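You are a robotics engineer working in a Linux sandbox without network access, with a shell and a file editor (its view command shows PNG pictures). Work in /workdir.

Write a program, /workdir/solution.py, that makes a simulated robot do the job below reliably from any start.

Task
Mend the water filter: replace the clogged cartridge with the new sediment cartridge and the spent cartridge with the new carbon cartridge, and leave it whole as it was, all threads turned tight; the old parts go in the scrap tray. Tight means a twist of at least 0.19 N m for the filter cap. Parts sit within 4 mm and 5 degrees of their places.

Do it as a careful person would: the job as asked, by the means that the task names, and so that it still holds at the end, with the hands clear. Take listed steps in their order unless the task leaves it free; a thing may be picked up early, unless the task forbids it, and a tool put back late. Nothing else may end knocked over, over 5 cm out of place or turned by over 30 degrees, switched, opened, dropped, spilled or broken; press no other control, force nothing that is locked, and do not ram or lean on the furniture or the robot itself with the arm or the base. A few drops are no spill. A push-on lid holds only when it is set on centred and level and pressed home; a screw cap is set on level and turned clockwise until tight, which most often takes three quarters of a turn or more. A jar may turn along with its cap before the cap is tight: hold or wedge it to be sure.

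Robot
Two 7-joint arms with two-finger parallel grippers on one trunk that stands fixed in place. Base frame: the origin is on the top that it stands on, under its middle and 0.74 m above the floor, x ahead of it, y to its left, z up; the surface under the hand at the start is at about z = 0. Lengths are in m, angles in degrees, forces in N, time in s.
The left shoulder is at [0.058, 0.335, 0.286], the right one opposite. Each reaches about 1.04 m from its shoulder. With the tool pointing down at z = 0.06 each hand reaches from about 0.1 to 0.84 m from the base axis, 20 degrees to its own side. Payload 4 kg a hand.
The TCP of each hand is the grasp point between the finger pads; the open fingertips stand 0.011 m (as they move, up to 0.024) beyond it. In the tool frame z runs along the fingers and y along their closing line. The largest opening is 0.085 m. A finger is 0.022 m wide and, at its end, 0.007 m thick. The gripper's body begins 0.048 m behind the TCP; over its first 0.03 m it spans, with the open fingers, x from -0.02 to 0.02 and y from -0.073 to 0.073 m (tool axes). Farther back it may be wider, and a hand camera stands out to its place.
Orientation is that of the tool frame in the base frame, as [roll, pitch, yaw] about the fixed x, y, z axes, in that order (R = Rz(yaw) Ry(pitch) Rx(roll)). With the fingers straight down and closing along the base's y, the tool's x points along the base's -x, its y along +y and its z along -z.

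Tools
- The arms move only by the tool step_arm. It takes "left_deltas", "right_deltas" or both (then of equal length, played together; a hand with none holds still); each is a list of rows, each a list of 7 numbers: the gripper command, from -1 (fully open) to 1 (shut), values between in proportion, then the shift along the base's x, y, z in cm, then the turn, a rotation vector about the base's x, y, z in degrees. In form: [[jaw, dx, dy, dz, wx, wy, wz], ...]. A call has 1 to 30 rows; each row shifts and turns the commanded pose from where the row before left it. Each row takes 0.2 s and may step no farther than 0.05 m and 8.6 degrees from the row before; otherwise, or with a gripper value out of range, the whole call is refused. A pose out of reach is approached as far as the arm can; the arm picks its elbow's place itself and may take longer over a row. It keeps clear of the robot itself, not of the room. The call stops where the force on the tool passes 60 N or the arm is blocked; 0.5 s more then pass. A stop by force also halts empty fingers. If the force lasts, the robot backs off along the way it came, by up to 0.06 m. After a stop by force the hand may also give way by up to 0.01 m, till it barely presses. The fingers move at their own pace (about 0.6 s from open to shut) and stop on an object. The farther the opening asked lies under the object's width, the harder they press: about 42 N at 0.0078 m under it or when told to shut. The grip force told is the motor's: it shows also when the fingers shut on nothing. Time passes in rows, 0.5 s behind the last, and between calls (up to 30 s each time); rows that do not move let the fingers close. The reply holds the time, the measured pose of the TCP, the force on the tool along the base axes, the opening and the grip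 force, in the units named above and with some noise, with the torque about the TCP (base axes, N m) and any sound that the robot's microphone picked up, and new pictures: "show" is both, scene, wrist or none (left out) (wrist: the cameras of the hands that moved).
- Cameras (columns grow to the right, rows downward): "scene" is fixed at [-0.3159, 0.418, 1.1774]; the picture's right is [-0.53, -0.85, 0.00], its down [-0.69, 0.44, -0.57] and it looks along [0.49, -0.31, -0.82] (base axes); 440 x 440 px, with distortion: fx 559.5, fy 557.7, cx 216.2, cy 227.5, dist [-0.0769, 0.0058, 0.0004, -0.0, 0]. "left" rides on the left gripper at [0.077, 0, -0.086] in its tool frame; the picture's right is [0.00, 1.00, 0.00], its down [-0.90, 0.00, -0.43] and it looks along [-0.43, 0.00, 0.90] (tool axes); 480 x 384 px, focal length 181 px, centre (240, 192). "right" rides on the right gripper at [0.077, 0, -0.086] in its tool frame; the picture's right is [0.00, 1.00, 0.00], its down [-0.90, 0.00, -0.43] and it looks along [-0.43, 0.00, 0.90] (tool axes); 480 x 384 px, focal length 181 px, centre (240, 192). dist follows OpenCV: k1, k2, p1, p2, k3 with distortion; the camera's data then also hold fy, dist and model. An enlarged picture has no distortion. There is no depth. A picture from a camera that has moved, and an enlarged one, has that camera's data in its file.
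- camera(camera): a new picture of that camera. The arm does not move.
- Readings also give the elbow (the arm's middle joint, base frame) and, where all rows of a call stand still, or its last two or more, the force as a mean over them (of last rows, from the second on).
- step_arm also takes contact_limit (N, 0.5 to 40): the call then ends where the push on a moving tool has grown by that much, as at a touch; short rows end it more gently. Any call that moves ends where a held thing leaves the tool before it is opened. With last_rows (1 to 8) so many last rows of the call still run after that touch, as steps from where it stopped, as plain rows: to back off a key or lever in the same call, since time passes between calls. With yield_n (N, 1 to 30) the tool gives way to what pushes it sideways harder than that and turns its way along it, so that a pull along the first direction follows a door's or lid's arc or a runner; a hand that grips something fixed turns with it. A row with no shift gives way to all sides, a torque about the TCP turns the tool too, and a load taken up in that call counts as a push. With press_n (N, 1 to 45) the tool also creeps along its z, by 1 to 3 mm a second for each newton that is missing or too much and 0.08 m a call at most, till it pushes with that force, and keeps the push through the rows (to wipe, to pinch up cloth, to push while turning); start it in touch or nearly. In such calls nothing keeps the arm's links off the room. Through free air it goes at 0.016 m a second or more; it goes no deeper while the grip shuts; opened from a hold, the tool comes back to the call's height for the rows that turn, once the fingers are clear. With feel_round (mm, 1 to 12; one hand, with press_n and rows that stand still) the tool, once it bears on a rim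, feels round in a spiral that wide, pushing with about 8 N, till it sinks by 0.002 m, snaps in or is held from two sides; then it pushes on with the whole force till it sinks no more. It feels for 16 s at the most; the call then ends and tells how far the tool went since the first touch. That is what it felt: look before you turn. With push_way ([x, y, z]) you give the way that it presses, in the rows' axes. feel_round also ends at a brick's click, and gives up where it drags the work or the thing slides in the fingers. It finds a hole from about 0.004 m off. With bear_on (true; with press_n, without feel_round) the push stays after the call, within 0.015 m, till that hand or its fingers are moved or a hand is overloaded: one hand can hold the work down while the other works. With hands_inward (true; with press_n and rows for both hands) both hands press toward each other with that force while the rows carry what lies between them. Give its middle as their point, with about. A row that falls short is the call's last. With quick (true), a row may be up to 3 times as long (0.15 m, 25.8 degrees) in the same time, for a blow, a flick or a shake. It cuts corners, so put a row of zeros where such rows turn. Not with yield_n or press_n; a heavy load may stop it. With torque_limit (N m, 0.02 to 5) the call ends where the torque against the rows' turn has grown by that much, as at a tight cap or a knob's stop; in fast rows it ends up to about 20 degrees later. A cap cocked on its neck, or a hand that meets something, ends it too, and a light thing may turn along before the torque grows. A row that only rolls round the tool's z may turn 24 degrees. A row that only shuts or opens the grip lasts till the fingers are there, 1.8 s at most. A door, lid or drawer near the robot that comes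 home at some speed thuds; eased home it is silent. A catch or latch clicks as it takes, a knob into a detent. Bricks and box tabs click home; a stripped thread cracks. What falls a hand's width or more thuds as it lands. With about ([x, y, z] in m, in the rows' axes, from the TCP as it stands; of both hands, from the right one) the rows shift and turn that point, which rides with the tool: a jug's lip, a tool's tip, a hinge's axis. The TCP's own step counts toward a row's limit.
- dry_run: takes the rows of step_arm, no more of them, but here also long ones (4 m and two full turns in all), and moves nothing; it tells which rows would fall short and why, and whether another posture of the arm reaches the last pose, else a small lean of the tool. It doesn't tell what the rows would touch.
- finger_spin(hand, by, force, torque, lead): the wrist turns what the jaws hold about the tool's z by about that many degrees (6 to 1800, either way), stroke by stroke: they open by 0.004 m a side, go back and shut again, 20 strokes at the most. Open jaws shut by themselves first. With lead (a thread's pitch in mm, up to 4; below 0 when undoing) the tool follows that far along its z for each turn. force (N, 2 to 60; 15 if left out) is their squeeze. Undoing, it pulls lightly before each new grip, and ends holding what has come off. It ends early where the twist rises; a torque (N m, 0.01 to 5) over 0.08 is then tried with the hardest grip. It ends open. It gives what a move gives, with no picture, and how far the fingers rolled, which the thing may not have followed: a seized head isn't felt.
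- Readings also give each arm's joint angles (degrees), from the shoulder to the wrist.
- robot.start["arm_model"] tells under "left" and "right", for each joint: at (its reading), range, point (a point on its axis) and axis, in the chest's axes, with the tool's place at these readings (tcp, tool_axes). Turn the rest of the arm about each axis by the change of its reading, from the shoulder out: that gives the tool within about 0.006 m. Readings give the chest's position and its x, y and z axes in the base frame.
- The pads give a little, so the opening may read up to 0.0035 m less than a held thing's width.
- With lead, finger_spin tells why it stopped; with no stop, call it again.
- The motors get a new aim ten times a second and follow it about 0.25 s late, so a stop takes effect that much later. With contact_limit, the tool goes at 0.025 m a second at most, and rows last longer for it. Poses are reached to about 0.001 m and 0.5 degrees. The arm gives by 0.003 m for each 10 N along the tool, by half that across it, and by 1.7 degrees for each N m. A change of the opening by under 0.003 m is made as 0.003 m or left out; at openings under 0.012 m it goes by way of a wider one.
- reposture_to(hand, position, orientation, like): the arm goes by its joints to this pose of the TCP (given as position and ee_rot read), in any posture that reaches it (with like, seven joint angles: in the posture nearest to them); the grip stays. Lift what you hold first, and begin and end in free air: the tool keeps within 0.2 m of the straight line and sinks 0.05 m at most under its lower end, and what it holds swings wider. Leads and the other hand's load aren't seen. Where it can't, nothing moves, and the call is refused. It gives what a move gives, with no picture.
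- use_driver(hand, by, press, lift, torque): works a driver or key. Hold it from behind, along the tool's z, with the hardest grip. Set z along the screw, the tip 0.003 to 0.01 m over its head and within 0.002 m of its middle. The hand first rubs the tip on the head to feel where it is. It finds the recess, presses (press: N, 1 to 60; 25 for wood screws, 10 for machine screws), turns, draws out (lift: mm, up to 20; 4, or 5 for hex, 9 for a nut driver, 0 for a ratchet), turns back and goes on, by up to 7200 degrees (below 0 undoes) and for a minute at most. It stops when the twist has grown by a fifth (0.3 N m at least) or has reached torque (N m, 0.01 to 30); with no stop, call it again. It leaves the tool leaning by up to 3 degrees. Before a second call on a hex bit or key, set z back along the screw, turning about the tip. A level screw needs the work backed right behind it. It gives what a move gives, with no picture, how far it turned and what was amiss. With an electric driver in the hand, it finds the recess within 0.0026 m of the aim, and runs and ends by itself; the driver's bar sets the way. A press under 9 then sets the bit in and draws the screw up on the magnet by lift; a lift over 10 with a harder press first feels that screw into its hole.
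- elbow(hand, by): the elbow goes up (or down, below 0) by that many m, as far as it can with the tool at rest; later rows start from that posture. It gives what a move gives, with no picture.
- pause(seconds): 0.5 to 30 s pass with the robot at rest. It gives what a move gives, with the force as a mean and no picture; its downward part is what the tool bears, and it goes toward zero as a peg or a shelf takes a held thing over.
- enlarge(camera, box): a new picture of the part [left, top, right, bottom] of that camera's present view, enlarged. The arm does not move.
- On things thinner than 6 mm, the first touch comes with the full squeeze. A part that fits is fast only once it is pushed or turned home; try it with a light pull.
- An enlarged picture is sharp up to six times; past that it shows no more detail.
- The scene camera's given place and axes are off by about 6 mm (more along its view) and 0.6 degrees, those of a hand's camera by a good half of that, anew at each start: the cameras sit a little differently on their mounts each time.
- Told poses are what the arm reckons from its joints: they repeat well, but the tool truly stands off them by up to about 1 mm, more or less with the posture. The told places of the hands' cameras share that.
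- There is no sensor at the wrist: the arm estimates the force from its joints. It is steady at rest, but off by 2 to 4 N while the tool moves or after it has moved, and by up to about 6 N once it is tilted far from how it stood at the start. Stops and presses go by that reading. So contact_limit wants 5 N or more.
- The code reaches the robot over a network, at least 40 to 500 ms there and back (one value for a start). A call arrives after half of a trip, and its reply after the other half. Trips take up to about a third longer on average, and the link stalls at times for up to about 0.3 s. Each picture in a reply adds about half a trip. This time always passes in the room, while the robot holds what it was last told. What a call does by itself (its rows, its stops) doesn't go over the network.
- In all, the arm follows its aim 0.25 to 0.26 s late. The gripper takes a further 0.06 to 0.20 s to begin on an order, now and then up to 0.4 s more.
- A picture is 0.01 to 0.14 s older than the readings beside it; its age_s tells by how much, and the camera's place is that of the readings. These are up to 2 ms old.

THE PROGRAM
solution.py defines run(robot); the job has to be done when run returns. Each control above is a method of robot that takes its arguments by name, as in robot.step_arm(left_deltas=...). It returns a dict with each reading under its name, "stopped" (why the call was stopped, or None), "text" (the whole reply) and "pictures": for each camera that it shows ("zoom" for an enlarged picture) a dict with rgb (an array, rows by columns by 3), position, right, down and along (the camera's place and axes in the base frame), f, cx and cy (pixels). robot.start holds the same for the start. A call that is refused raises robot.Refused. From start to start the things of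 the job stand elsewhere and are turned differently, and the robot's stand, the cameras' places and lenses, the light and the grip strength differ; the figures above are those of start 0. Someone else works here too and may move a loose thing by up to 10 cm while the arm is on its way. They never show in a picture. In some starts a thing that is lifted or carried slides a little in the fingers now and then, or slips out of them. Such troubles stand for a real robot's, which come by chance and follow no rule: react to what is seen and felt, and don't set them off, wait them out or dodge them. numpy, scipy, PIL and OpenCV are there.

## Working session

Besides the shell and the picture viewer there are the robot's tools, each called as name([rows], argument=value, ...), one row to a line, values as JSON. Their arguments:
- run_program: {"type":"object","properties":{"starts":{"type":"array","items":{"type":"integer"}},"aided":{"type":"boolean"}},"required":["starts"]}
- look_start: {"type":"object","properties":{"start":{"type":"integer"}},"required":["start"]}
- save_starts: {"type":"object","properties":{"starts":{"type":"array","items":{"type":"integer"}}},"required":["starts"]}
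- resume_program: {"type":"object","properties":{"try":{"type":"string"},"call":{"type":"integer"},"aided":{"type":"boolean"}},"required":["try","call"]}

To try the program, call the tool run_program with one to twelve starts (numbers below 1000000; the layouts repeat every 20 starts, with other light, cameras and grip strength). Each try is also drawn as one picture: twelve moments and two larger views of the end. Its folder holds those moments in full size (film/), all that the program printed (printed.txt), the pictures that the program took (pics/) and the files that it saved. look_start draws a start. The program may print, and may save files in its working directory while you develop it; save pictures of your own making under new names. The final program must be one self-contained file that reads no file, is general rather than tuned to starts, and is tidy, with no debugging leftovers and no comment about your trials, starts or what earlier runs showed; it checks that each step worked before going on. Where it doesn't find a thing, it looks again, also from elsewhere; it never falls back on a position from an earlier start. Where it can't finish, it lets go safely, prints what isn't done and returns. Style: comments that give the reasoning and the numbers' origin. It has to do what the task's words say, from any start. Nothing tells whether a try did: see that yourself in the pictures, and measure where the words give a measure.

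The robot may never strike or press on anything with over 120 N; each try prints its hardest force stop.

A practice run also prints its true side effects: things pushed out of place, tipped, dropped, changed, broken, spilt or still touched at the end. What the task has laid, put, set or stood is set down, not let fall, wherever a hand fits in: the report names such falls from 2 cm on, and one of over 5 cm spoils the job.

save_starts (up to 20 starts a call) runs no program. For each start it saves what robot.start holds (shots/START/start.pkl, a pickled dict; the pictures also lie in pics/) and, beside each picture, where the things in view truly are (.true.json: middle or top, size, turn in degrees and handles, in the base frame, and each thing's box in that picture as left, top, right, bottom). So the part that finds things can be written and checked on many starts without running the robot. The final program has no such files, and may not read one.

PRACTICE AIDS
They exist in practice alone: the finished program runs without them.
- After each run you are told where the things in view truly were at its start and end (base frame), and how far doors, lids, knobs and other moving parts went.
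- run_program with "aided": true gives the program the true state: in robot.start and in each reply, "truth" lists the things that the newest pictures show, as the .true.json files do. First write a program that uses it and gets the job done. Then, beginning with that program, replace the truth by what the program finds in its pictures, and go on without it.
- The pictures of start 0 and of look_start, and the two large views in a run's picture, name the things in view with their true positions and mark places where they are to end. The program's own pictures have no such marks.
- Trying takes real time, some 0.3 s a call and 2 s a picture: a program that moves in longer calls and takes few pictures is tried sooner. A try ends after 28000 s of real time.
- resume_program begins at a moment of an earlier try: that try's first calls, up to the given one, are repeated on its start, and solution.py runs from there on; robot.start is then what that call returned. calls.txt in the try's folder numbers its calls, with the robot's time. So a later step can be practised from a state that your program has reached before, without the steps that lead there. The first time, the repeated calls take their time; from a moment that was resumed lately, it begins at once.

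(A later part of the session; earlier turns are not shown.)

```bash
cd /workdir && cat build.sh && wc -l src/*.py
```

```text
#!/bin/bash
# ./build.sh        -> final solution.py ;  ./build.sh dev -> with recorder and trace
cd /workdir
cat src/a_vision.py src/b_arm.py src/c_bench.py src/d_job.py > core.py
if [ "$1" = dev ]; then cat core.py dev/rec.py dev/trace.py > solution.py; else cp core.py solution.py; fi
python -m py_compile solution.py && wc -l core.py
  491 src/a_vision.py
  270 src/b_arm.py
  209 src/c_bench.py
  677 src/d_job.py
 1647 total
```

```bash
cd /workdir && cat src/a_vision.py | sed -n 1,420p
```

```text
"""Mends the water filter in the order of its leaflet: caps off, old cartridges out, new ones in, caps on.

The parts are all cylinders of known size. Each is found by its colours in a wide picture of a hand camera and then
measured by its edges in an enlarged one. Every step starts from where its part is seen to be, so a step that goes
wrong (a thing moved, slid or slipped) is simply taken again. Lengths are in m, angles in degrees, forces in N.
"""
from collections import namedtuple
from contextlib import suppress
from copy import copy
from functools import cached_property, partial
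from itertools import compress, product

import cv2
import numpy as np
from scipy.optimize import least_squares
from scipy.spatial.transform import Rotation

UP = np.array([0.0, 0.0, 1.0])

# Sizes of the product, measured in pictures. Heights are over the table.
CAP_RADIUS, CAP_LENGTH, CAP_BEVEL, CAP_BORE = 0.029, 0.046, 0.003, 0.0257
CARTRIDGE_RADIUS, CARTRIDGE_LENGTH, CARTRIDGE_BEVEL = 0.0195, 0.125, 0.0013
HOLE_RADIUS, END_PIECE = 0.0059, 0.008      # a cartridge's hole, and the length of its coloured ends
BEVEL_STEEPNESS = 4 / 3                     # a bevel's height over its width
PLATE_HALF, PLATE_TOP, PLATE_AHEAD = np.array([0.064, 0.114]), 0.034, 0.010
HOUSINGS = np.array([[0, 0.058, 0], [0, -0.058, 0]])    # from their common middle
BORE_RADIUS, NECK_TOP = 0.0222, 0.135
COLLAR_RADIUS, COLLAR_TOP, COLLAR_HALF = 0.029, 0.123, 0.002
SEATED = 0.1005                             # middle of a cartridge on its seat
SEATED_TOP = SEATED + CARTRIDGE_LENGTH / 2
PITCH, THREAD_TURNS = 0.003, 3
CAP_HOME = COLLAR_TOP + CAP_LENGTH / 2      # middle of a cap that is screwed down
CAP_SET_ON = CAP_HOME + PITCH * THREAD_TURNS
TRAY_HALF, TRAY_RIM, TRAY_FLOOR = np.array([0.095, 0.100]), 0.035, 0.004
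LEAFLET_HALF, LEAFLET_TOP, LEAFLET_SLOPE = np.array([0.097, 0.210]), 0.265, 1.6

# Colours as (red over green, blue over green, lightness), in logarithms and relative to the table's wood in the
# same picture: that takes out the light and the camera's cast.
COLOURS = {'wood': (0, 0, 0), 'white': (-0.19, 0.33, 0.15), 'grey': (-0.08, 0.27, -0.7), 'black': (-0.13, 0.29, -1.3),
           'blue': (-0.48, 0.72, -0.25), 'red': (0.76, 0.28, -0.35), 'green': (-1.0, -0.07, -0.3),
           'brown': (0.25, -0.17, -0.6), 'olive': (-0.36, 0.14, 0.0), 'coal': (-0.23, 0.4, -0.9)}


# ---------------------------------------------------------------------------------------------------------- geometry

def unit(vector):
    return vector / np.maximum(np.linalg.norm(vector, axis=-1, keepdims=True), 1e-9)


def dot(a, b):
    return np.sum(a * b, -1, keepdims=True)


def turn(vector):
    """The rotation matrix of a rotation vector."""
    return Rotation.from_rotvec(vector, degrees=True).as_matrix()


def swing(start, end):
    """The shortest rotation vector that turns one unit vector into another."""
    axis = np.cross(start, end)
    return unit(axis) * np.degrees(np.arctan2(np.linalg.norm(axis), start @ end))


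def bearing(vector):
    return np.degrees(np.arctan2(vector[1], vector[0]))


def wrapped(angle):
    return (angle + 180) % 360 - 180


def at_height(point, z):
    return np.array([point[0], point[1], z])


def apart(a, b):
    """Distance as seen from above."""
    return np.linalg.norm(np.asarray(a)[..., :2] - np.asarray(b)[..., :2], axis=-1)


def grid(*ranges):
    """All combinations of the values, one to a row."""
    return np.stack(np.meshgrid(*ranges, indexing='ij'), -1).reshape(-1, len(ranges)).astype(float)


def span(half, step):
    """Values from -half to half, zero among them."""
    return np.linspace(-half, half, 2 * max(1, round(half / step)) + 1)


def offsets(*ranges):
    """Like grid, but the smallest come first."""
    steps = grid(*ranges)
    return steps[np.argsort(np.abs(steps).sum(1))]


def border(half, z):
    """Points round a level rectangle, about 2 cm apart."""
    return np.vstack([grid(span(half[0], 0.02), [-half[1], half[1]], [z]),
                      grid([-half[0], half[0]], span(half[1], 0.02), [z])])


def arc(centre, axis, first, radius, angles):
    """Points and tangents on circles; the angles are in radians from the direction `first`."""
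    spoke = np.cos(angles) * first + np.sin(angles) * np.cross(axis, first)
    points = centre + radius * spoke
    return points, np.broadcast_to(np.cross(axis, spoke), points.shape)


def ring(centre, axis, radius, count):
    first = unit(np.cross(axis, [0.36, 0.48, 0.8]))      # any direction that is not a part's axis
    return arc(centre, axis, first, radius, np.linspace(0, 2 * np.pi, count, endpoint=False)[:, None])


def joined(curves):
    return tuple(np.concatenate(column, axis=-2) for column in zip(*curves))


def silhouette(eye, centre, axis, radius, half, count, bevels=(0, 0), waist=0.0):
    """Points and tangents round the outline that cylinders show to the eye. The bevels are those of top and foot."""
    height = dot(eye - centre, axis)
    across = eye - centre - height * axis
    off_axis = np.linalg.norm(across, axis=-1, keepdims=True)
    end_on = off_axis < radius
    graze = np.where(end_on, np.pi / 2, np.arccos(radius / np.maximum(off_axis, radius)))
    share = np.linspace(-0.92, 0.92, count)[:, None]
    curves = []
    for end, bevel in zip((1, -1), bevels):
        # Where the end face shows, its far rim is the outline, otherwise its near rim.
        face_seen = end * height > half
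        middle = centre + end * (half - BEVEL_STEEPNESS * bevel) * axis
        angles = np.where(face_seen, np.pi + share * (np.pi - graze), share * graze)
        points, tangents = arc(middle, axis, unit(across), radius, angles)
        spokes = (points - middle) / radius
        bevel_seen = dot(BEVEL_STEEPNESS * spokes + end * axis, eye - points) > 0
        curves.append((points + (bevel_seen != face_seen) * bevel * (BEVEL_STEEPNESS * end * axis - spokes), tangents))
    for side in (1, -1):
        points = arc(centre + share[::2] * half * axis, axis, unit(across), radius - waist, side * graze)[0]
        curves.append((points, np.broadcast_to(axis, points.shape)))
    points, tangents = joined(curves)
    # Seen end-on, the whole outline is the rim of the nearer end.
    rim = np.sign(height) * (half - BEVEL_STEEPNESS * np.where(height > 0, *bevels))
    return points + end_on * (rim - dot(points - centre, axis)) * axis, tangents


def gaps(spheres, columns):
    """How far each sphere (x, y, z, radius) is from the nearest upright column (x, y, radius, foot, top)."""
    beside = apart(spheres[:, None], columns) - columns[:, 2]
    above = spheres[:, None, 2] - columns[:, 4]
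    return np.hypot(np.maximum(beside, 0), np.maximum(above, 0)).min(1) - spheres[:, 3]


# ---------------------------------------------------------------------------------------------------------- pictures

class View:
    """One picture of a hand camera, with the place that it was taken from."""

    def __init__(self, picture, mount, opening):
        self.picture = picture
        self.rgb = cv2.GaussianBlur(picture['rgb'].astype(np.float32), (0, 0), 0.8)
        self.middle = np.array([picture['cx'], picture['cy']]) - 0.5     # pixels are counted by their middles
        self.told_axes = np.array([picture[key] for key in ('right', 'down', 'along')]).T
        # `mount` is the camera's own shift and turn from the place that is told.
        self.eye = picture['position'] + self.told_axes @ mount[:3]
        self.axes = self.told_axes @ turn(mount[3:])
        rows, columns = np.indices(self.rgb.shape[:2])
        right, down = (columns - self.middle[0]) / picture['f'], (rows - self.middle[1]) / picture['f']
        # The fingertips are 0.125 m off and show from a slope of 0.18 down, the palm from 0.71; 8 mm for the mount.
        self.past_hand = (down < 0.1) | (down < 0.64) & (np.abs(right) < (opening / 2 - 0.008) / 0.125)
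        self.clear = self.past_hand.astype(np.uint8)

    def project(self, points):
        local = (points - self.eye) @ self.axes
        return local[..., :2] / np.maximum(local[..., 2:], 0.01) * self.picture['f'] + self.middle

    def pixel_size(self, points):
        return max((points.reshape(-1, 3).mean(0) - self.eye) @ self.axes[:, 2], 0.01) / self.picture['f']

    def cover(self, columns, margin):
        """From now on, what these columns (x, y, radius, foot, top) hide counts as out of sight."""
        self.clear = self.past_hand.astype(np.uint8)
        columns = np.minimum(columns, [np.inf] * 4 + [self.eye[2] - 0.03])     # nothing higher is in the picture
        spokes = ring(np.zeros(3), UP, 1, 16)[0] * (columns[:, None, 2:3] + margin)
        rims = np.hstack([columns[:, None, [0, 1, end]] + spokes for end in (3, 4)])
        for rim in np.round(self.project(rims)).astype(np.int32):
            cv2.fillConvexPoly(self.clear, cv2.convexHull(rim), 0)

    def sample(self, image, pixels):
        """The image's values at these pixels, and 1 where they are in sight."""
        height, width = self.clear.shape
        columns, rows = np.moveaxis(np.round(pixels).astype(int), -1, 0)
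        inside = (columns >= 0) & (columns < width) & (rows >= 0) & (rows < height)
        index = np.clip(rows, 0, height - 1), np.clip(columns, 0, width - 1)
        return image[index], self.clear[index] * inside

    @cached_property
    def tints(self):
        """Every pixel's colour in the terms of COLOURS."""
        red, green, blue = np.moveaxis(self.rgb + 1, -1, 0)
        # Wide limits round the hue of the wood, which fills much of any wide picture.
        woody = (red > 1.15 * green) & (red < 1.65 * green) & (red > 1.5 * blue) & (red < 4 * blue) & (red > 50)
        wood = np.median(self.rgb[woody] if woody.any() else self.rgb.reshape(-1, 3), axis=0)
        red, green, blue = np.moveaxis(np.log((self.rgb + 8) / (wood + 8)), -1, 0)   # 8 calms the grain in the dark
        return np.stack([red - green, blue - green, (red + green + blue) / 3], -1)

    @cached_property
    def labels(self):
        """Every pixel's nearest colour. Shadows change the lightness, so it counts less than the hue."""
        misses = (self.tints[..., None, :] - np.array(list(COLOURS.values()))) * [1, 1, 0.3]
        return np.sum(misses ** 2, -1).argmin(-1)

    def share(self, colours, points):
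        """For each set of points: the share of those in sight that has one of the colours, and the share in sight."""
        labels, seen = self.sample(self.labels, self.project(points))
        hits = np.array([name in colours for name in COLOURS])[labels] * seen
        return hits.sum(-1) / np.maximum(seen.sum(-1), 1), seen.mean(-1)

    def contrast(self, inner, outer):
        """Likewise the share of pairs of points that differ in colour. The wood's grain makes up to 0.12."""
        (inner, seen), (outer, also_seen) = (self.sample(self.tints, self.project(it)) for it in (inner, outer))
        seen = seen & also_seen
        hits = (np.linalg.norm((outer - inner) * [1, 1, 0.6], axis=-1) > 0.15) * seen
        return hits.sum(-1) / np.maximum(seen.sum(-1), 1), seen.mean(-1)

    def normals(self, points, tangents):
        return unit(self.project(points + 1e-4 * tangents) - self.project(points))[..., ::-1] * [1, -1]

    def sharpest(self, points, tangents):
        """Which of these outlines have the clearest change across them, judged over three widths."""
        pixels, normals, best = self.project(points), self.normals(points, tangents), set()
        for width in (0.0005, 0.0012, 0.0025):
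            step = normals * max(1.5, width / self.pixel_size(points))
            inner, inner_seen = self.sample(self.rgb, pixels - step)
            outer, outer_seen = self.sample(self.rgb, pixels + step)
            change = np.linalg.norm(outer - inner, axis=-1) / (np.linalg.norm(outer + inner, axis=-1) / 2 + 20)
            # Strong edges count no more than fair ones, and a hidden point as a faint one.
            best.add(np.where(inner_seen & outer_seen, np.tanh(change / 0.12), 0.25).mean(-1).argmax())
        return best

    def edges(self, points, tangents, reach):
        """The sharpest edge within reach of each point: its pixel, its normal and a weight (0 if hidden or faint)."""
        pixels, normals = self.project(points), self.normals(points, tangents)
        steps = span(max(2.0, reach / self.pixel_size(points)) + 1.5, 0.5)
        line = (pixels[:, None] + steps[:, None] * normals[:, None]).astype(np.float32)
        profile = cv2.remap(self.rgb, line[..., 0], line[..., 1], cv2.INTER_LINEAR, borderMode=cv2.BORDER_REPLICATE)
        slope = np.linalg.norm(profile[:, 4:] - profile[:, :-4], axis=-1)
        peak = slope[:, 1:-1].argmax(1) + 1
        before, best, after = (slope[np.arange(len(peak)), peak + shift] for shift in (-1, 0, 1))
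        between = np.clip((before - after) / 2 / np.minimum(before - 2 * best + after, -1e-6), -1, 1)
        found = pixels + (steps[peak + 2] + between * (steps[1] - steps[0]))[:, None] * normals
        # The grain alone makes slopes of up to about 3 grey levels.
        return found, normals, np.clip((best - 3) / 8, 0, 1) * self.sample(self.rgb, pixels)[1]

    def fit(self, outline, centres, axes, shift, tilt=0.0):
        """Lays outline(eye, centre, axis) on the picture's edges. It starts from the first of the given poses and
        from the likeliest ones, and may be off them by about `shift` (along x, y and z) and `tilt`.

        Returns the share of the outline in sight that has an edge right under it, the centre and the axis."""
        centres, axes = np.broadcast_arrays(centres, axes)
        spread = np.array([*shift, tilt, tilt, tilt])
        size = self.pixel_size(centres)
        noise = max(0.0002 / size, 0.6)     # in pixels: the sizes are known to 0.2 mm, an edge to 0.6 pixels
        # Points that crowd within 1.5 mm, as on a side that is seen end-on, would outweigh the others.
        pixels = self.project(outline(self.eye, centres[0], axes[0])[0])
        along = np.cumsum(np.linalg.norm(np.diff(pixels, axis=0, prepend=0), axis=1)) * size
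        kept = np.unique(along // 0.0015, return_index=True)[1]

        def curve(centre, axis):
            return [values[..., kept, :] for values in outline(self.eye, centre, axis)]

        def settle(start):
            def pose(numbers):
                return centres[start] + (numbers * spread)[:3], turn((numbers * spread)[3:]) @ axes[start]

            def misses(numbers):
                return dot(self.project(curve(*pose(numbers))[0]) - found, normals)[:, 0] / noise

            numbers = np.zeros(6)
            for reach in (0.002, 0.0012, 0.0007, 0.0004):
                found, normals, weights = self.edges(*curve(*pose(numbers)), reach)
                # An edge far off the outline belongs to something else; arcsinh lets it count less.
                numbers = least_squares(lambda x: np.append(weights * np.arcsinh(misses(x)), x), numbers, max_nfev=8).x
            points, tangents = curve(*pose(numbers))
            found, normals, weights = self.edges(points, tangents, max(0.0012, 4 * size))
            seen = max(self.sample(self.rgb, self.project(points))[1].sum(), len(points) / 3)
            return np.sum((np.abs(misses(numbers)) < 2.5) & (weights > 0.2)) / seen, *pose(numbers)

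        starts = {0} | self.sharpest(*curve(centres[:, None], axes[:, None]))
        return max(map(settle, sorted(starts)), key=lambda result: result[0])


# ------------------------------------------------------------------------------------------------------------ things

class Part:
    """A cap or a cartridge. Its axis points to its top, which is a cap's closed end."""

    def __init__(self, name, colours, waist=0.0, is_old=False):
        self.name, self.colours, self.is_old = name, colours, is_old
        self.waist = waist      # by how much its pleats or ribs are slimmer than its ends
        self.is_cap = name.endswith('cap')
        self.radius = CAP_RADIUS if self.is_cap else CARTRIDGE_RADIUS
        self.half = (CAP_LENGTH if self.is_cap else CARTRIDGE_LENGTH) / 2
        self.centre, self.axis = None, UP
        self.housing = None     # the number of the housing that it is in or on
        self.lost = True        # then its place is only where it was last
        self.measured = False   # whether its edges have been seen in its place, and not just its colours

    @property
    def upright(self):
        return self.axis[2] > 0.7

    @property
    def lying(self):
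        return abs(self.axis[2]) < 0.7

    def doubt(self):
        """If it is loose, it may rest otherwise than it was thought to, and needs a new look."""
        self.measured = self.housing is not None

    def axis_in(self, axes):
        """Its axis in the frame of a hand that holds it. A cartridge's ends are alike; the nearer is its top."""
        axis = unit(self.axis @ axes * [1, 0, 1])
        return axis if self.is_cap or axis[2] < 0 else -axis

    def nearby(self, reach, step, rise=0.0):
        """Its own pose and poses round it, as (centres, axes)."""
        steps = offsets(span(reach, step), span(reach, step), span(rise, 0.004) if rise > 0.002 else [0],
                        span(12, 3) if self.lying else [0])
        return self.centre + steps[:, :3], turn(steps[:, 3:] * UP) @ self.axis

    def surround(self, margin):
        """Points round it; of a cartridge in a housing only round the end that stands out."""
        ends = (self.half, -self.half if self.is_cap or self.housing is None else self.half - END_PIECE)
        return np.vstack([ring(self.centre + end * self.axis, self.axis, self.radius + margin, 12)[0] for end in ends])

    def outline(self, eye, centre, axis):
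        """Points and tangents along the edges that it shows at about its present pose."""
        curves = []
        if self.is_cap or self.housing is None:
            bevels = (CAP_BEVEL, 0) if self.is_cap else (CARTRIDGE_BEVEL, CARTRIDGE_BEVEL)
            curves.append(silhouette(eye, centre, axis, self.radius, self.half, 21, bevels, self.waist))
        # An end that faces the eye by a slope of 0.1 or more shows a ring within it and a band round it.
        height = self.axis @ (eye - self.centre)
        if abs(height) - self.half > 0.1 * np.linalg.norm(eye - self.centre):
            if not self.is_cap:
                inner, band, bevel = HOLE_RADIUS, END_PIECE, CARTRIDGE_BEVEL
            elif height > 0:
                inner, band, bevel = CAP_RADIUS - CAP_BEVEL, BEVEL_STEEPNESS * CAP_BEVEL, CAP_BEVEL
            else:
                inner, band, bevel = CAP_BORE, 0, 0
            axis = np.sign(height) * axis
            middle = centre + (self.half - band / 2) * axis
            curves += [ring(centre + self.half * axis, axis, inner, 32),
                       silhouette(eye, middle, axis, self.radius, band / 2, 15, (bevel, 0))]
        return joined(curves)

    def fit(self, view, reach, rise=0.0003):
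        """Its pose by its edges, as (quality, centre, axis). Its height is known to about `rise`."""
        return view.fit(self.outline, *self.nearby(reach, 0.002, rise), (0.002, 0.002, rise), 2 if self.lying else 0)

    def settle(self, centre, axis):
        """Takes over a measured pose. What it rests on gives its height and its tilt better than a picture does."""
        self.centre, self.lost, self.measured = at_height(centre, self.centre[2]), False, True
        self.axis = unit(at_height(axis, 0)) if self.lying else np.sign(axis[2]) * UP

    def open_upward(self, view):
        """A cap's closed end is lighter in its middle than at its rim; its open end is far darker there."""
        top = self.centre + self.half * UP
        middle, rim = (np.median(view.sample(view.rgb, view.project(ring(top, UP, radius, 24)[0]))[0][:, 2])
                       for radius in (CAP_RADIUS / 2, (CAP_RADIUS + CAP_BORE) / 2))
        return middle < 0.75 * rim

    def likeness(self, view, centres, axes, margin=0.005):
        """How well each pose has the part's colours within its outline and a change of colour across it: up to 1,
        and nan where too little of it is in sight."""
        def outline(wider, longer):
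            return silhouette(view.eye, centres[..., None, :], axes[..., None, :],
                              self.radius + wider, self.half + longer, 9)[0]
        inside = outline(-margin, -margin - END_PIECE * ('brown' in self.colours))      # those ends look like wood
        core = outline(-self.radius / 2, -self.half / 2)
        coloured, seen = view.share(self.colours, np.concatenate([core, inside], -2))
        edged, seen_across = view.contrast(inside, outline(margin, margin))
        return np.where((seen > 0.55) & (seen_across > 0.4), coloured * edged, np.nan)

    def search(self, view, centres, axes):
        """The best of these poses by its colours, improved nearby: (likeness, centre, axis)."""
        centres, axes = np.broadcast_arrays(centres, axes)
        spine = centres[:, None] + self.half * np.array([[0.6], [0], [-0.6]]) * axes[:, None]
        likely = view.share(self.colours, spine)[0] > 0.5
        if not likely.any():
            return 0, centres[0], axes[0]
        centres, axes = centres[likely], axes[likely]
        best = np.nan_to_num(self.likeness(view, centres, axes, 0.006)).argmax()
        steps = grid(span(0.008, 0.002), span(0.008, 0.002), [0] if axes[best, 2] > 0.99 else span(9, 3))
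        centres, axes = centres[best] + steps * [1, 1, 0], turn(steps * UP) @ axes[best]
        best = np.nan_to_num(self.likeness(view, centres, axes, 0.002)).argmax()
        return np.nan_to_num(self.likeness(view, centres[best], axes[best])), centres[best], axes[best]

    def columns(self):
        """The room that it takes, slice by slice."""
        count = 3 if self.is_cap else 7
        rise = self.half / count * abs(self.axis[2]) + self.radius * np.linalg.norm(self.axis[:2])
        middles = self.centre + np.outer(np.linspace(-1, 1, count) * self.half * (1 - 1 / count), self.axis)
        return np.array([[x, y, self.radius, z - rise, z + rise] for x, y, z in middles])


def mouth_outline(eye, foot, axis):
    """The clearest edges at the top of an open housing."""
    return joined([ring(foot + NECK_TOP * axis, axis, BORE_RADIUS, 48),
                   silhouette(eye, foot + (COLLAR_TOP - COLLAR_HALF) * axis, axis, COLLAR_RADIUS, COLLAR_HALF, 17)])


class Fixture:
    """The filter, the tray or the leaflet: something that stands on the table at a pose (x, y, yaw).

    `shape` is the room that it takes, as columns. `inside` are points that show its colours, `outside` points
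    beside it that do not. `turns` are the yaws at which it is looked for at first."""

    def __init__(self, name, colours, shape, inside, outside, turns):
```

```bash
cd /workdir && sed -n 420,500p src/a_vision.py; cat src/b_arm.py
```

```text
    def __init__(self, name, colours, shape, inside, outside, turns):
        self.name, self.colours, self.shape, self.turns = name, colours, shape, turns
        self.inside, self.outside = inside, outside
        self.pose, self.lost = None, True

    def placed(self, points, poses=None):
        """Its own points in the base frame, for its present pose or for each of the given ones."""
        poses = self.pose if poses is None else poses
        return points @ np.swapaxes(turn(poses * UP), -1, -2) + (poses * [1, 1, 0])[..., None, :]

    def within(self, points, half, ahead=0.0):
        """Whether points lie over a rectangle whose middle is `ahead` of its origin."""
        if self.lost:
            return np.zeros(points.shape[:-1], bool)
        own = (points - at_height(self.pose, 0)) @ turn(self.pose * UP)
        return np.all(np.abs(own[..., :2] - [ahead, 0]) < half, -1)

    def likeness(self, view, poses):
        inside, seen = view.share(self.colours, self.placed(self.inside, poses))
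        outside, seen_outside = view.share(self.colours, self.placed(self.outside, poses))
        # From under 30 degrees of elevation the table's gloss looks white, and outlines are too flat to judge.
        steep = view.eye[2] > 0.58 * apart(poses, view.eye)
        return np.where(steep & (seen > 0.6) & (seen_outside > 0.6), inside - outside, np.nan)

    def search(self, view, poses):
        """The best of these poses by its colours, improved nearby: (likeness, pose)."""
        likely = view.share(self.colours, self.placed(self.inside[::5], poses))[0] > 0.5
        if not likely.any():
            return 0, poses[0]
        pose = poses[likely][np.nan_to_num(self.likeness(view, poses[likely])).argmax()]
        poses = pose + grid(span(0.024, 0.003), span(0.024, 0.003), span(8, 2))
        scores = np.nan_to_num(self.likeness(view, poses))
        return scores.max(), poses[scores >= scores.max() - 0.02].mean(0)

    def columns(self):
        return np.column_stack([self.placed(self.shape[:, :3] * [1, 1, 0])[:, :2], self.shape[:, 2:]])


def slab(half, top):
    """Columns that fill a rectangle."""
    return grid(span(half[0] - 0.01, 0.02), span(half[1] - 0.01, 0.02), [0.014], [0], [top])


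def make_filter():
    """Its origin lies between the housings; x points to the tap and y to the inlet."""
    ahead = np.array([PLATE_AHEAD, 0, 0])
    housings = grid([0], HOUSINGS[:, 1], [COLLAR_RADIUS], [0], [NECK_TOP])
    tap = grid([0.056, 0.075, 0.095, 0.112], [0], [0.012], [0], [0.115])
    inlet = [[PLATE_AHEAD, 0.125, 0.012, 0, 0.025]]
    shape = np.vstack([slab(PLATE_HALF, PLATE_TOP) + [*ahead, 0, 0], housings, tap, inlet])
    return Fixture('filter', ('white', 'blue'), shape, border(PLATE_HALF - 0.008, PLATE_TOP) + ahead,
                   border(PLATE_HALF + 0.016, PLATE_TOP / 2) + ahead, range(-90, 90, 10))


def make_tray():
    rim = np.array([[x, y, 0.008, 0, TRAY_RIM] for x, y, _ in border(TRAY_HALF - 0.003, 0)])
    return Fixture('tray', ('red',), rim, border(TRAY_HALF - 0.010, TRAY_RIM), border(TRAY_HALF + 0.016, TRAY_RIM / 2),
                   range(-40, 50, 10))


def make_leaflet():
    """It faces along its own -x and leans back from its foot."""
    def face(depths, ys):
        return np.array([[depth - LEAFLET_HALF[0], y, max(0, depth) * LEAFLET_SLOPE] for depth, y in grid(depths, ys)])
    shape = slab(LEAFLET_HALF, 0)
    shape[:, 4] = np.minimum((shape[:, 0] + LEAFLET_HALF[0] + 0.01) * LEAFLET_SLOPE, LEAFLET_TOP)
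    depths, width = np.linspace(0.01, 0.09, 8), LEAFLET_HALF[1]
    inside = np.vstack([face([0.01], span(width - 0.01, 0.02)), face(depths, [0.01 - width, width - 0.01])])
    outside = np.vstack([face([-0.012], span(width, 0.02)), face(depths, [-0.015 - width, width + 0.015])])
    return Fixture('leaflet', ('white',), shape, inside, outside, range(-60, 70, 10))


# -------------------------------------------------------------------------------------------------------------- arms

WIDE_OPEN = 0.085
FINGER_REACH = 0.0255       # how far under the TCP the shut fingers' corners come at any lean
UPPER_ARM, FOREARM, HAND = 0.4208, 0.3146, 0.3095       # from the arm model: shoulder, elbow, wrist, TCP
FINGERS_DOWN = np.diag([1.0, -1.0, -1.0])               # the camera is then on the side of +x
# Leaning by 40, the hand has its camera 17 mm over the table. From there to -50 it tips a part by a quarter turn.
LEANS = (0, 15, -15, 30, -30, 40, -50)

Pose = namedtuple('Pose', 'position axes')


class Trouble(Exception):
    """A step has not gone as it should."""


def moved(pose, shift):
    return Pose(pose.position + shift, pose.axes)


def raised(pose, by):
    return moved(pose, by * UP)


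def level_with(pose, height):
    return Pose(at_height(pose.position, height), pose.axes)


def tool_axes(yaw, lean=0):
    """Fingers down, with the camera toward `yaw`. A lean tips the wrist toward the camera's side."""
    return turn(yaw * UP) @ turn([0, lean, 0]) @ FINGERS_DOWN


def yaw_and_lean(axes):
    """Splits tool axes into a yaw and a rotation vector that is applied before it."""
    lean = swing(-UP, axes[:, 2])
    yaw = bearing(turn(-lean) @ axes[:, 0])
    return yaw, turn(-yaw * UP) @ lean


def resting(axis):
    """The most upright way to put down a part whose top points this way in the tool's frame: its tilt, and the
    hand's lean for that."""
    slant = np.degrees(np.arctan2(axis[0], -axis[2]))
    ways = [(tilt, wrapped(tilt - slant)) for tilt in (0, 90, -90, 180)]
    return min(ways, key=lambda way: max(min(LEANS) - way[1], way[1] - max(LEANS), 5))      # 5 for a swing in the grip


def hand_spheres(pose, opening):
    """The hand as spheres (x, y, z, radius), with the room that the pads sweep on their way to a part."""
    half = opening / 2
    swept = np.linspace(half / 2, half, 3)
    pads = [(x, y + 0.0035, z, 0.006) for x, y, z in product((-0.006, 0.006), swept, (0.016, 0.002))]
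    pairs = pads + [(0, half + 0.010, -0.018, 0.014), (0, 0.036 + half / 2.5, -0.048, 0.022), (0, 0.048, -0.072, 0.025),
                    (0.083, 0.024, -0.098, 0.028)]
    spheres = np.array([(x, side * y, z, radius) for x, y, z, radius in pairs for side in (1, -1)]
                       + [(0.045, 0, -0.115, 0.03), (0, 0, -0.09, 0.046)]
                       + [(0, 0, -z, 0.05) for z in np.arange(0.13, HAND + 0.02, 0.045)])
    return np.column_stack([pose.position + spheres[:, :3] @ pose.axes.T, spheres[:, 3]])


class Arm:
    """One arm with its hand and camera.

    The rows of a call are steps from the commanded pose, which is not told, so it is kept here as `aim`."""

    def __init__(self, robot, side):
        self.robot, self.side = robot, side
        self.sign = 1 if side == 'left' else -1
        self.shoulder = np.array([0.058, 0.335 * self.sign, 0.286])
        self.mount = np.zeros(6)                # how its camera is off the place that is told
        self.parked = False
        self.asked_opening = WIDE_OPEN
        self.held, self.grip = None, None       # the part in the hand, and its (centre, axis) in the tool's frame
        self.note(robot.start)
        self.aim = self.pose

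    def note(self, reply):
        axes = Rotation.from_euler('xyz', reply[self.side + '_ee_rot'], degrees=True).as_matrix()
        self.pose = Pose(np.array(reply[self.side + '_position']), axes)
        self.opening = reply[self.side + '_opening']
        self.force = np.linalg.norm(reply[self.side + '_wrist_force'])
        joints = reply[self.side + '_joint angles']
        self.wrist_roll = -self.sign * joints[6]
        # How far the first joint is from pointing at the wrist.
        self.winding = joints[0] + self.sign * self.heading(self.pose.position - HAND * axes[:, 2])
        if self.held:
            part = self.held
            part.centre, part.axis = self.pose.position + axes @ self.grip[0], axes @ self.grip[1]
            if not self.grips(part) or 'left the tool' in (reply['stopped'] or ''):
                self.held, self.aim, part.lost, part.measured = None, self.pose, True, False
                raise Trouble(f'the {part.name} slipped out of the fingers')

    def grips(self, part):
        """The pads give by up to 3.5 mm. With an opening wider than the part, they have caught something else too."""
        return -0.004 < self.opening - 2 * part.radius < 0.0015

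    def hold(self, part):
        """Takes it that the part rides with the hand from its present place on. The jaws centre it between them."""
        self.held, part.housing = part, None
        self.grip = (part.centre - self.pose.position) @ self.pose.axes * [1, 0, 1], part.axis_in(self.pose.axes)

    def spheres(self, pose, opening):
        """The room that the hand and its load take at a pose. The load needs 1 cm less round it than the hand."""
        spheres = hand_spheres(pose, opening)
        if not self.held:
            return spheres
        (centre, axis), radius = self.grip, self.held.radius
        spine = centre + np.outer(np.linspace(-1, 1, 7) * (self.held.half - 0.5 * radius), axis)
        return np.vstack([spheres, np.column_stack([pose.position + spine @ pose.axes.T, [radius - 0.01] * 7])])

    def placing(self, centre, yaw):
        """The pose at this yaw in which the held part can rest with its middle at `centre`."""
        axes = tool_axes(yaw, resting(self.grip[1])[1])
        return Pose(centre - axes @ self.grip[0], axes)

    # What it can reach

    @property
    def needs_unwinding(self):
        """An elbow that swings out winds it by up to 90. With more, the upper arm has tipped over backward."""
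        return abs(self.winding) > 100 and not self.held

    def heading(self, point):
        """The yaw at which the wrist's last joint is in the middle of its range over this point."""
        return bearing(point - self.shoulder)

    def posture(self, pose):
        """With the elbow up: how far the wrist is from the shoulder, how far it is bent and how far it is rolled."""
        reach = pose.position - HAND * pose.axes[:, 2] - self.shoulder
        distance, way = np.linalg.norm(reach), unit(reach)
        along = (UPPER_ARM ** 2 - FOREARM ** 2 + distance ** 2) / (2 * distance)
        elbow = along * way + np.sqrt(max(UPPER_ARM ** 2 - along ** 2, 0)) * unit(UP - way[2] * way)
        forearm = unit(reach - elbow) @ pose.axes
        return distance, np.degrees(np.arccos(forearm[2])), bearing(forearm)

    def reaches(self, pose, most_roll=145):
        """The joints allow 0.243 to 0.735 m, a bend of 117 and a roll of 175. The rest is margin, also because the
        arm sets its elbow as it likes. A wrist right over the shoulder would swing the whole arm round, and one
        more than 0.2 m over the middle would meet the other arm. The first joint ends at 175 too, and only an
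        empty arm can be unwound."""
        distance, bend, roll = self.posture(pose)
        wrist = pose.position - HAND * pose.axes[:, 2]
        return (0.26 < distance < 0.705 and 15 < bend < 110 and abs(roll) < most_roll
                and apart(wrist, self.shoulder) > 0.15 and self.sign * wrist[1] > -0.2
                and (not self.held or abs(self.winding - self.sign * self.heading(wrist)) < 170))

    def path(self, start, goal, step):
        """Poses from start to goal. The wrist goes round the shoulder and rolls the way that its joint allows."""
        ends = start, goal
        (yaw, lean), (last_yaw, last_lean) = (yaw_and_lean(end.axes) for end in ends)
        first, last = (end.position - HAND * end.axes[:, 2] - self.shoulder for end in ends)

        def poses(yaw_change, count):
            for share in np.linspace(0, 1, count + 1):
                # The wrist cannot lean far to every side, so it is upright in the middle of a long turn.
                before, after = np.maximum(1 - (3 if abs(yaw_change) > 45 else 1) * np.array([share, 1 - share]), 0)
                axes = turn((yaw + share * yaw_change) * UP) @ turn(before * lean + after * last_lean) @ FINGERS_DOWN
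                radius = (1 - share) * np.hypot(*first[:2]) + share * np.hypot(*last[:2])
                heading = bearing(first) + share * wrapped(bearing(last) - bearing(first))
                wrist = self.shoulder + turn(heading * UP) @ [radius, 0, 0]
                height = (1 - share) * start.position[2] + share * goal.position[2]
                yield Pose(at_height(wrist + HAND * axes[:, 2], height), axes)

        def last_roll(yaw_change):
            rolls = np.unwrap([self.posture(pose)[2] for pose in poses(yaw_change, 16)], period=360)
            return abs(rolls[-1] + 360 * round((self.wrist_roll - rolls[0]) / 360))

        change = wrapped(last_yaw - yaw)
        if abs(change) > 10 or apart(*(end.position for end in ends)) > 0.05:
            change = min((change, change - 360, change + 360), key=last_roll)
        fine = np.array(self.rows(list(poses(change, 18))))
        shift, angle = (np.linalg.norm(values, axis=1).max() for values in (fine[:, 1:4] / 100, fine[:, 4:]))
        return list(poses(change, max(1, int(np.ceil(18 * max(shift / step, angle / 8))))))     # a row may turn 8.6

    # Moving

    def rows(self, poses):
        jaw = 1 - 2 * self.asked_opening / WIDE_OPEN
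        return [[jaw, *(100 * (to.position - at.position)).tolist(),
                 *Rotation.from_matrix(to.axes @ at.axes.T).as_rotvec(degrees=True).tolist()]
                for at, to in zip(poses, poses[1:])]

    def follow(self, poses, **options):
        """Goes from the first pose, which is the aim, through the others. Returns why it was stopped, or None."""
        self.parked = False
        for first in range(0, len(poses) - 1, 30):
            piece = poses[first:first + 31]
            reply = self.robot.step_arm(**{self.side + '_deltas': self.rows(piece)}, **options)
            self.aim = piece[-1]
            self.note(reply)
            stopped = reply['stopped']
            if stopped and 'on the row' not in stopped:
                self.aim = self.pose
            elif stopped or 'press_n' in options:
                # A touch and a press change only the height; the arm gives 0.3 mm for each newton.
                height = self.pose.position[2] - 0.0003 * options.get('press_n', 0)
                self.aim = level_with(self.aim, height)
            if stopped:
                return stopped
        return None

    def arrived(self, goal):
        return (np.linalg.norm(self.pose.position - goal.position) < 0.004
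                and np.linalg.norm(self.pose.axes - goal.axes) < 0.05)      # about 2 degrees

    def move(self, goal, step=0.03):
        """Through free air. Neither a row that falls short nor a push under 60 N stops a call, so both are checked."""
        if np.allclose(self.aim.position, goal.position, atol=3e-4) and np.allclose(self.aim.axes, goal.axes, atol=3e-3):
            return
        for _ in range(2):
            poses = self.path(self.aim, goal, step)
            stopped = self.follow(poses + poses[-1:])       # a row at rest lets it settle
            if stopped or self.force > 13:      # in free air the estimate is off by 10 N at the most
                raise Trouble(f'the {self.side} arm has met something')
            # In free air the reading is the aim but for the joints' friction, which is under a millimetre.
            if np.linalg.norm(self.pose.position - goal.position) < 0.0015 and self.arrived(goal):
                return
            self.aim = self.pose
        if not self.arrived(goal):
            raise Trouble(f'the {self.side} arm did not reach its goal')

    def feel(self, distance, limit=6, step=0.004):
        """Goes slowly up or down till it is held back. Tells whether it was. A limit under 5 N trips by itself."""
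        goal = raised(self.aim, distance)
        count = int(np.ceil(abs(distance) / step))
        stopped = self.follow([raised(self.aim, by) for by in np.linspace(0, distance, count + 1)], contact_limit=limit)
        if not stopped and not self.arrived(goal):
            self.aim = self.pose
            raise Trouble(f'the {self.side} arm did not reach its goal')
        return bool(stopped)

    def tug(self):
        """Tells whether what it holds is fast to the filter, by a pull under the 15 N that would lift that."""
        return self.feel(0.006, limit=12, step=0.003)

    def roll(self, angle, rise=0.0, **options):
        """Turns the upright tool anticlockwise as seen from above. A row may roll 24 degrees."""
        count = int(np.ceil(abs(angle) / 23.5))
        return self.follow([Pose(self.aim.position + share * rise * UP, turn(share * angle * UP) @ self.aim.axes)
                            for share in np.linspace(0, 1, count + 1)], **options)

    def open_to(self, opening):
        """0 is the full squeeze."""
        self.asked_opening = min(opening, WIDE_OPEN)
        self.follow([self.aim, self.aim])

    def command(self, name, **arguments):
        """One of the controls that move the arm by themselves."""
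        reply = getattr(self.robot, name)(hand=self.side, **arguments)
        self.note(reply)
        self.aim = self.pose
        return reply

    # Looking

    def view(self):
        return View(self.robot.camera(camera=self.side)['pictures'][self.side], self.mount, self.opening)

    def enlarge(self, wide, points):
        """An enlarged picture round these points of the present wide one."""
        pixels = wide.project(points)
        low, high = pixels.min(0), pixels.max(0)
        # The box has the picture's shape, 5 to 4; it gains nothing under a sixth of its size.
        half = np.array([5, 4]) * int(np.clip(np.ceil(np.max((high - low) / 2 / [5, 4])), 8, 48))
        middle = np.clip(np.round((low + high) / 2), half, [480, 384] - half).astype(int)
        reply = self.robot.enlarge(camera=self.side, box=[*(middle - half).tolist(), *(middle + half).tolist()])
        return View(reply['pictures']['zoom'], self.mount, self.opening)
```

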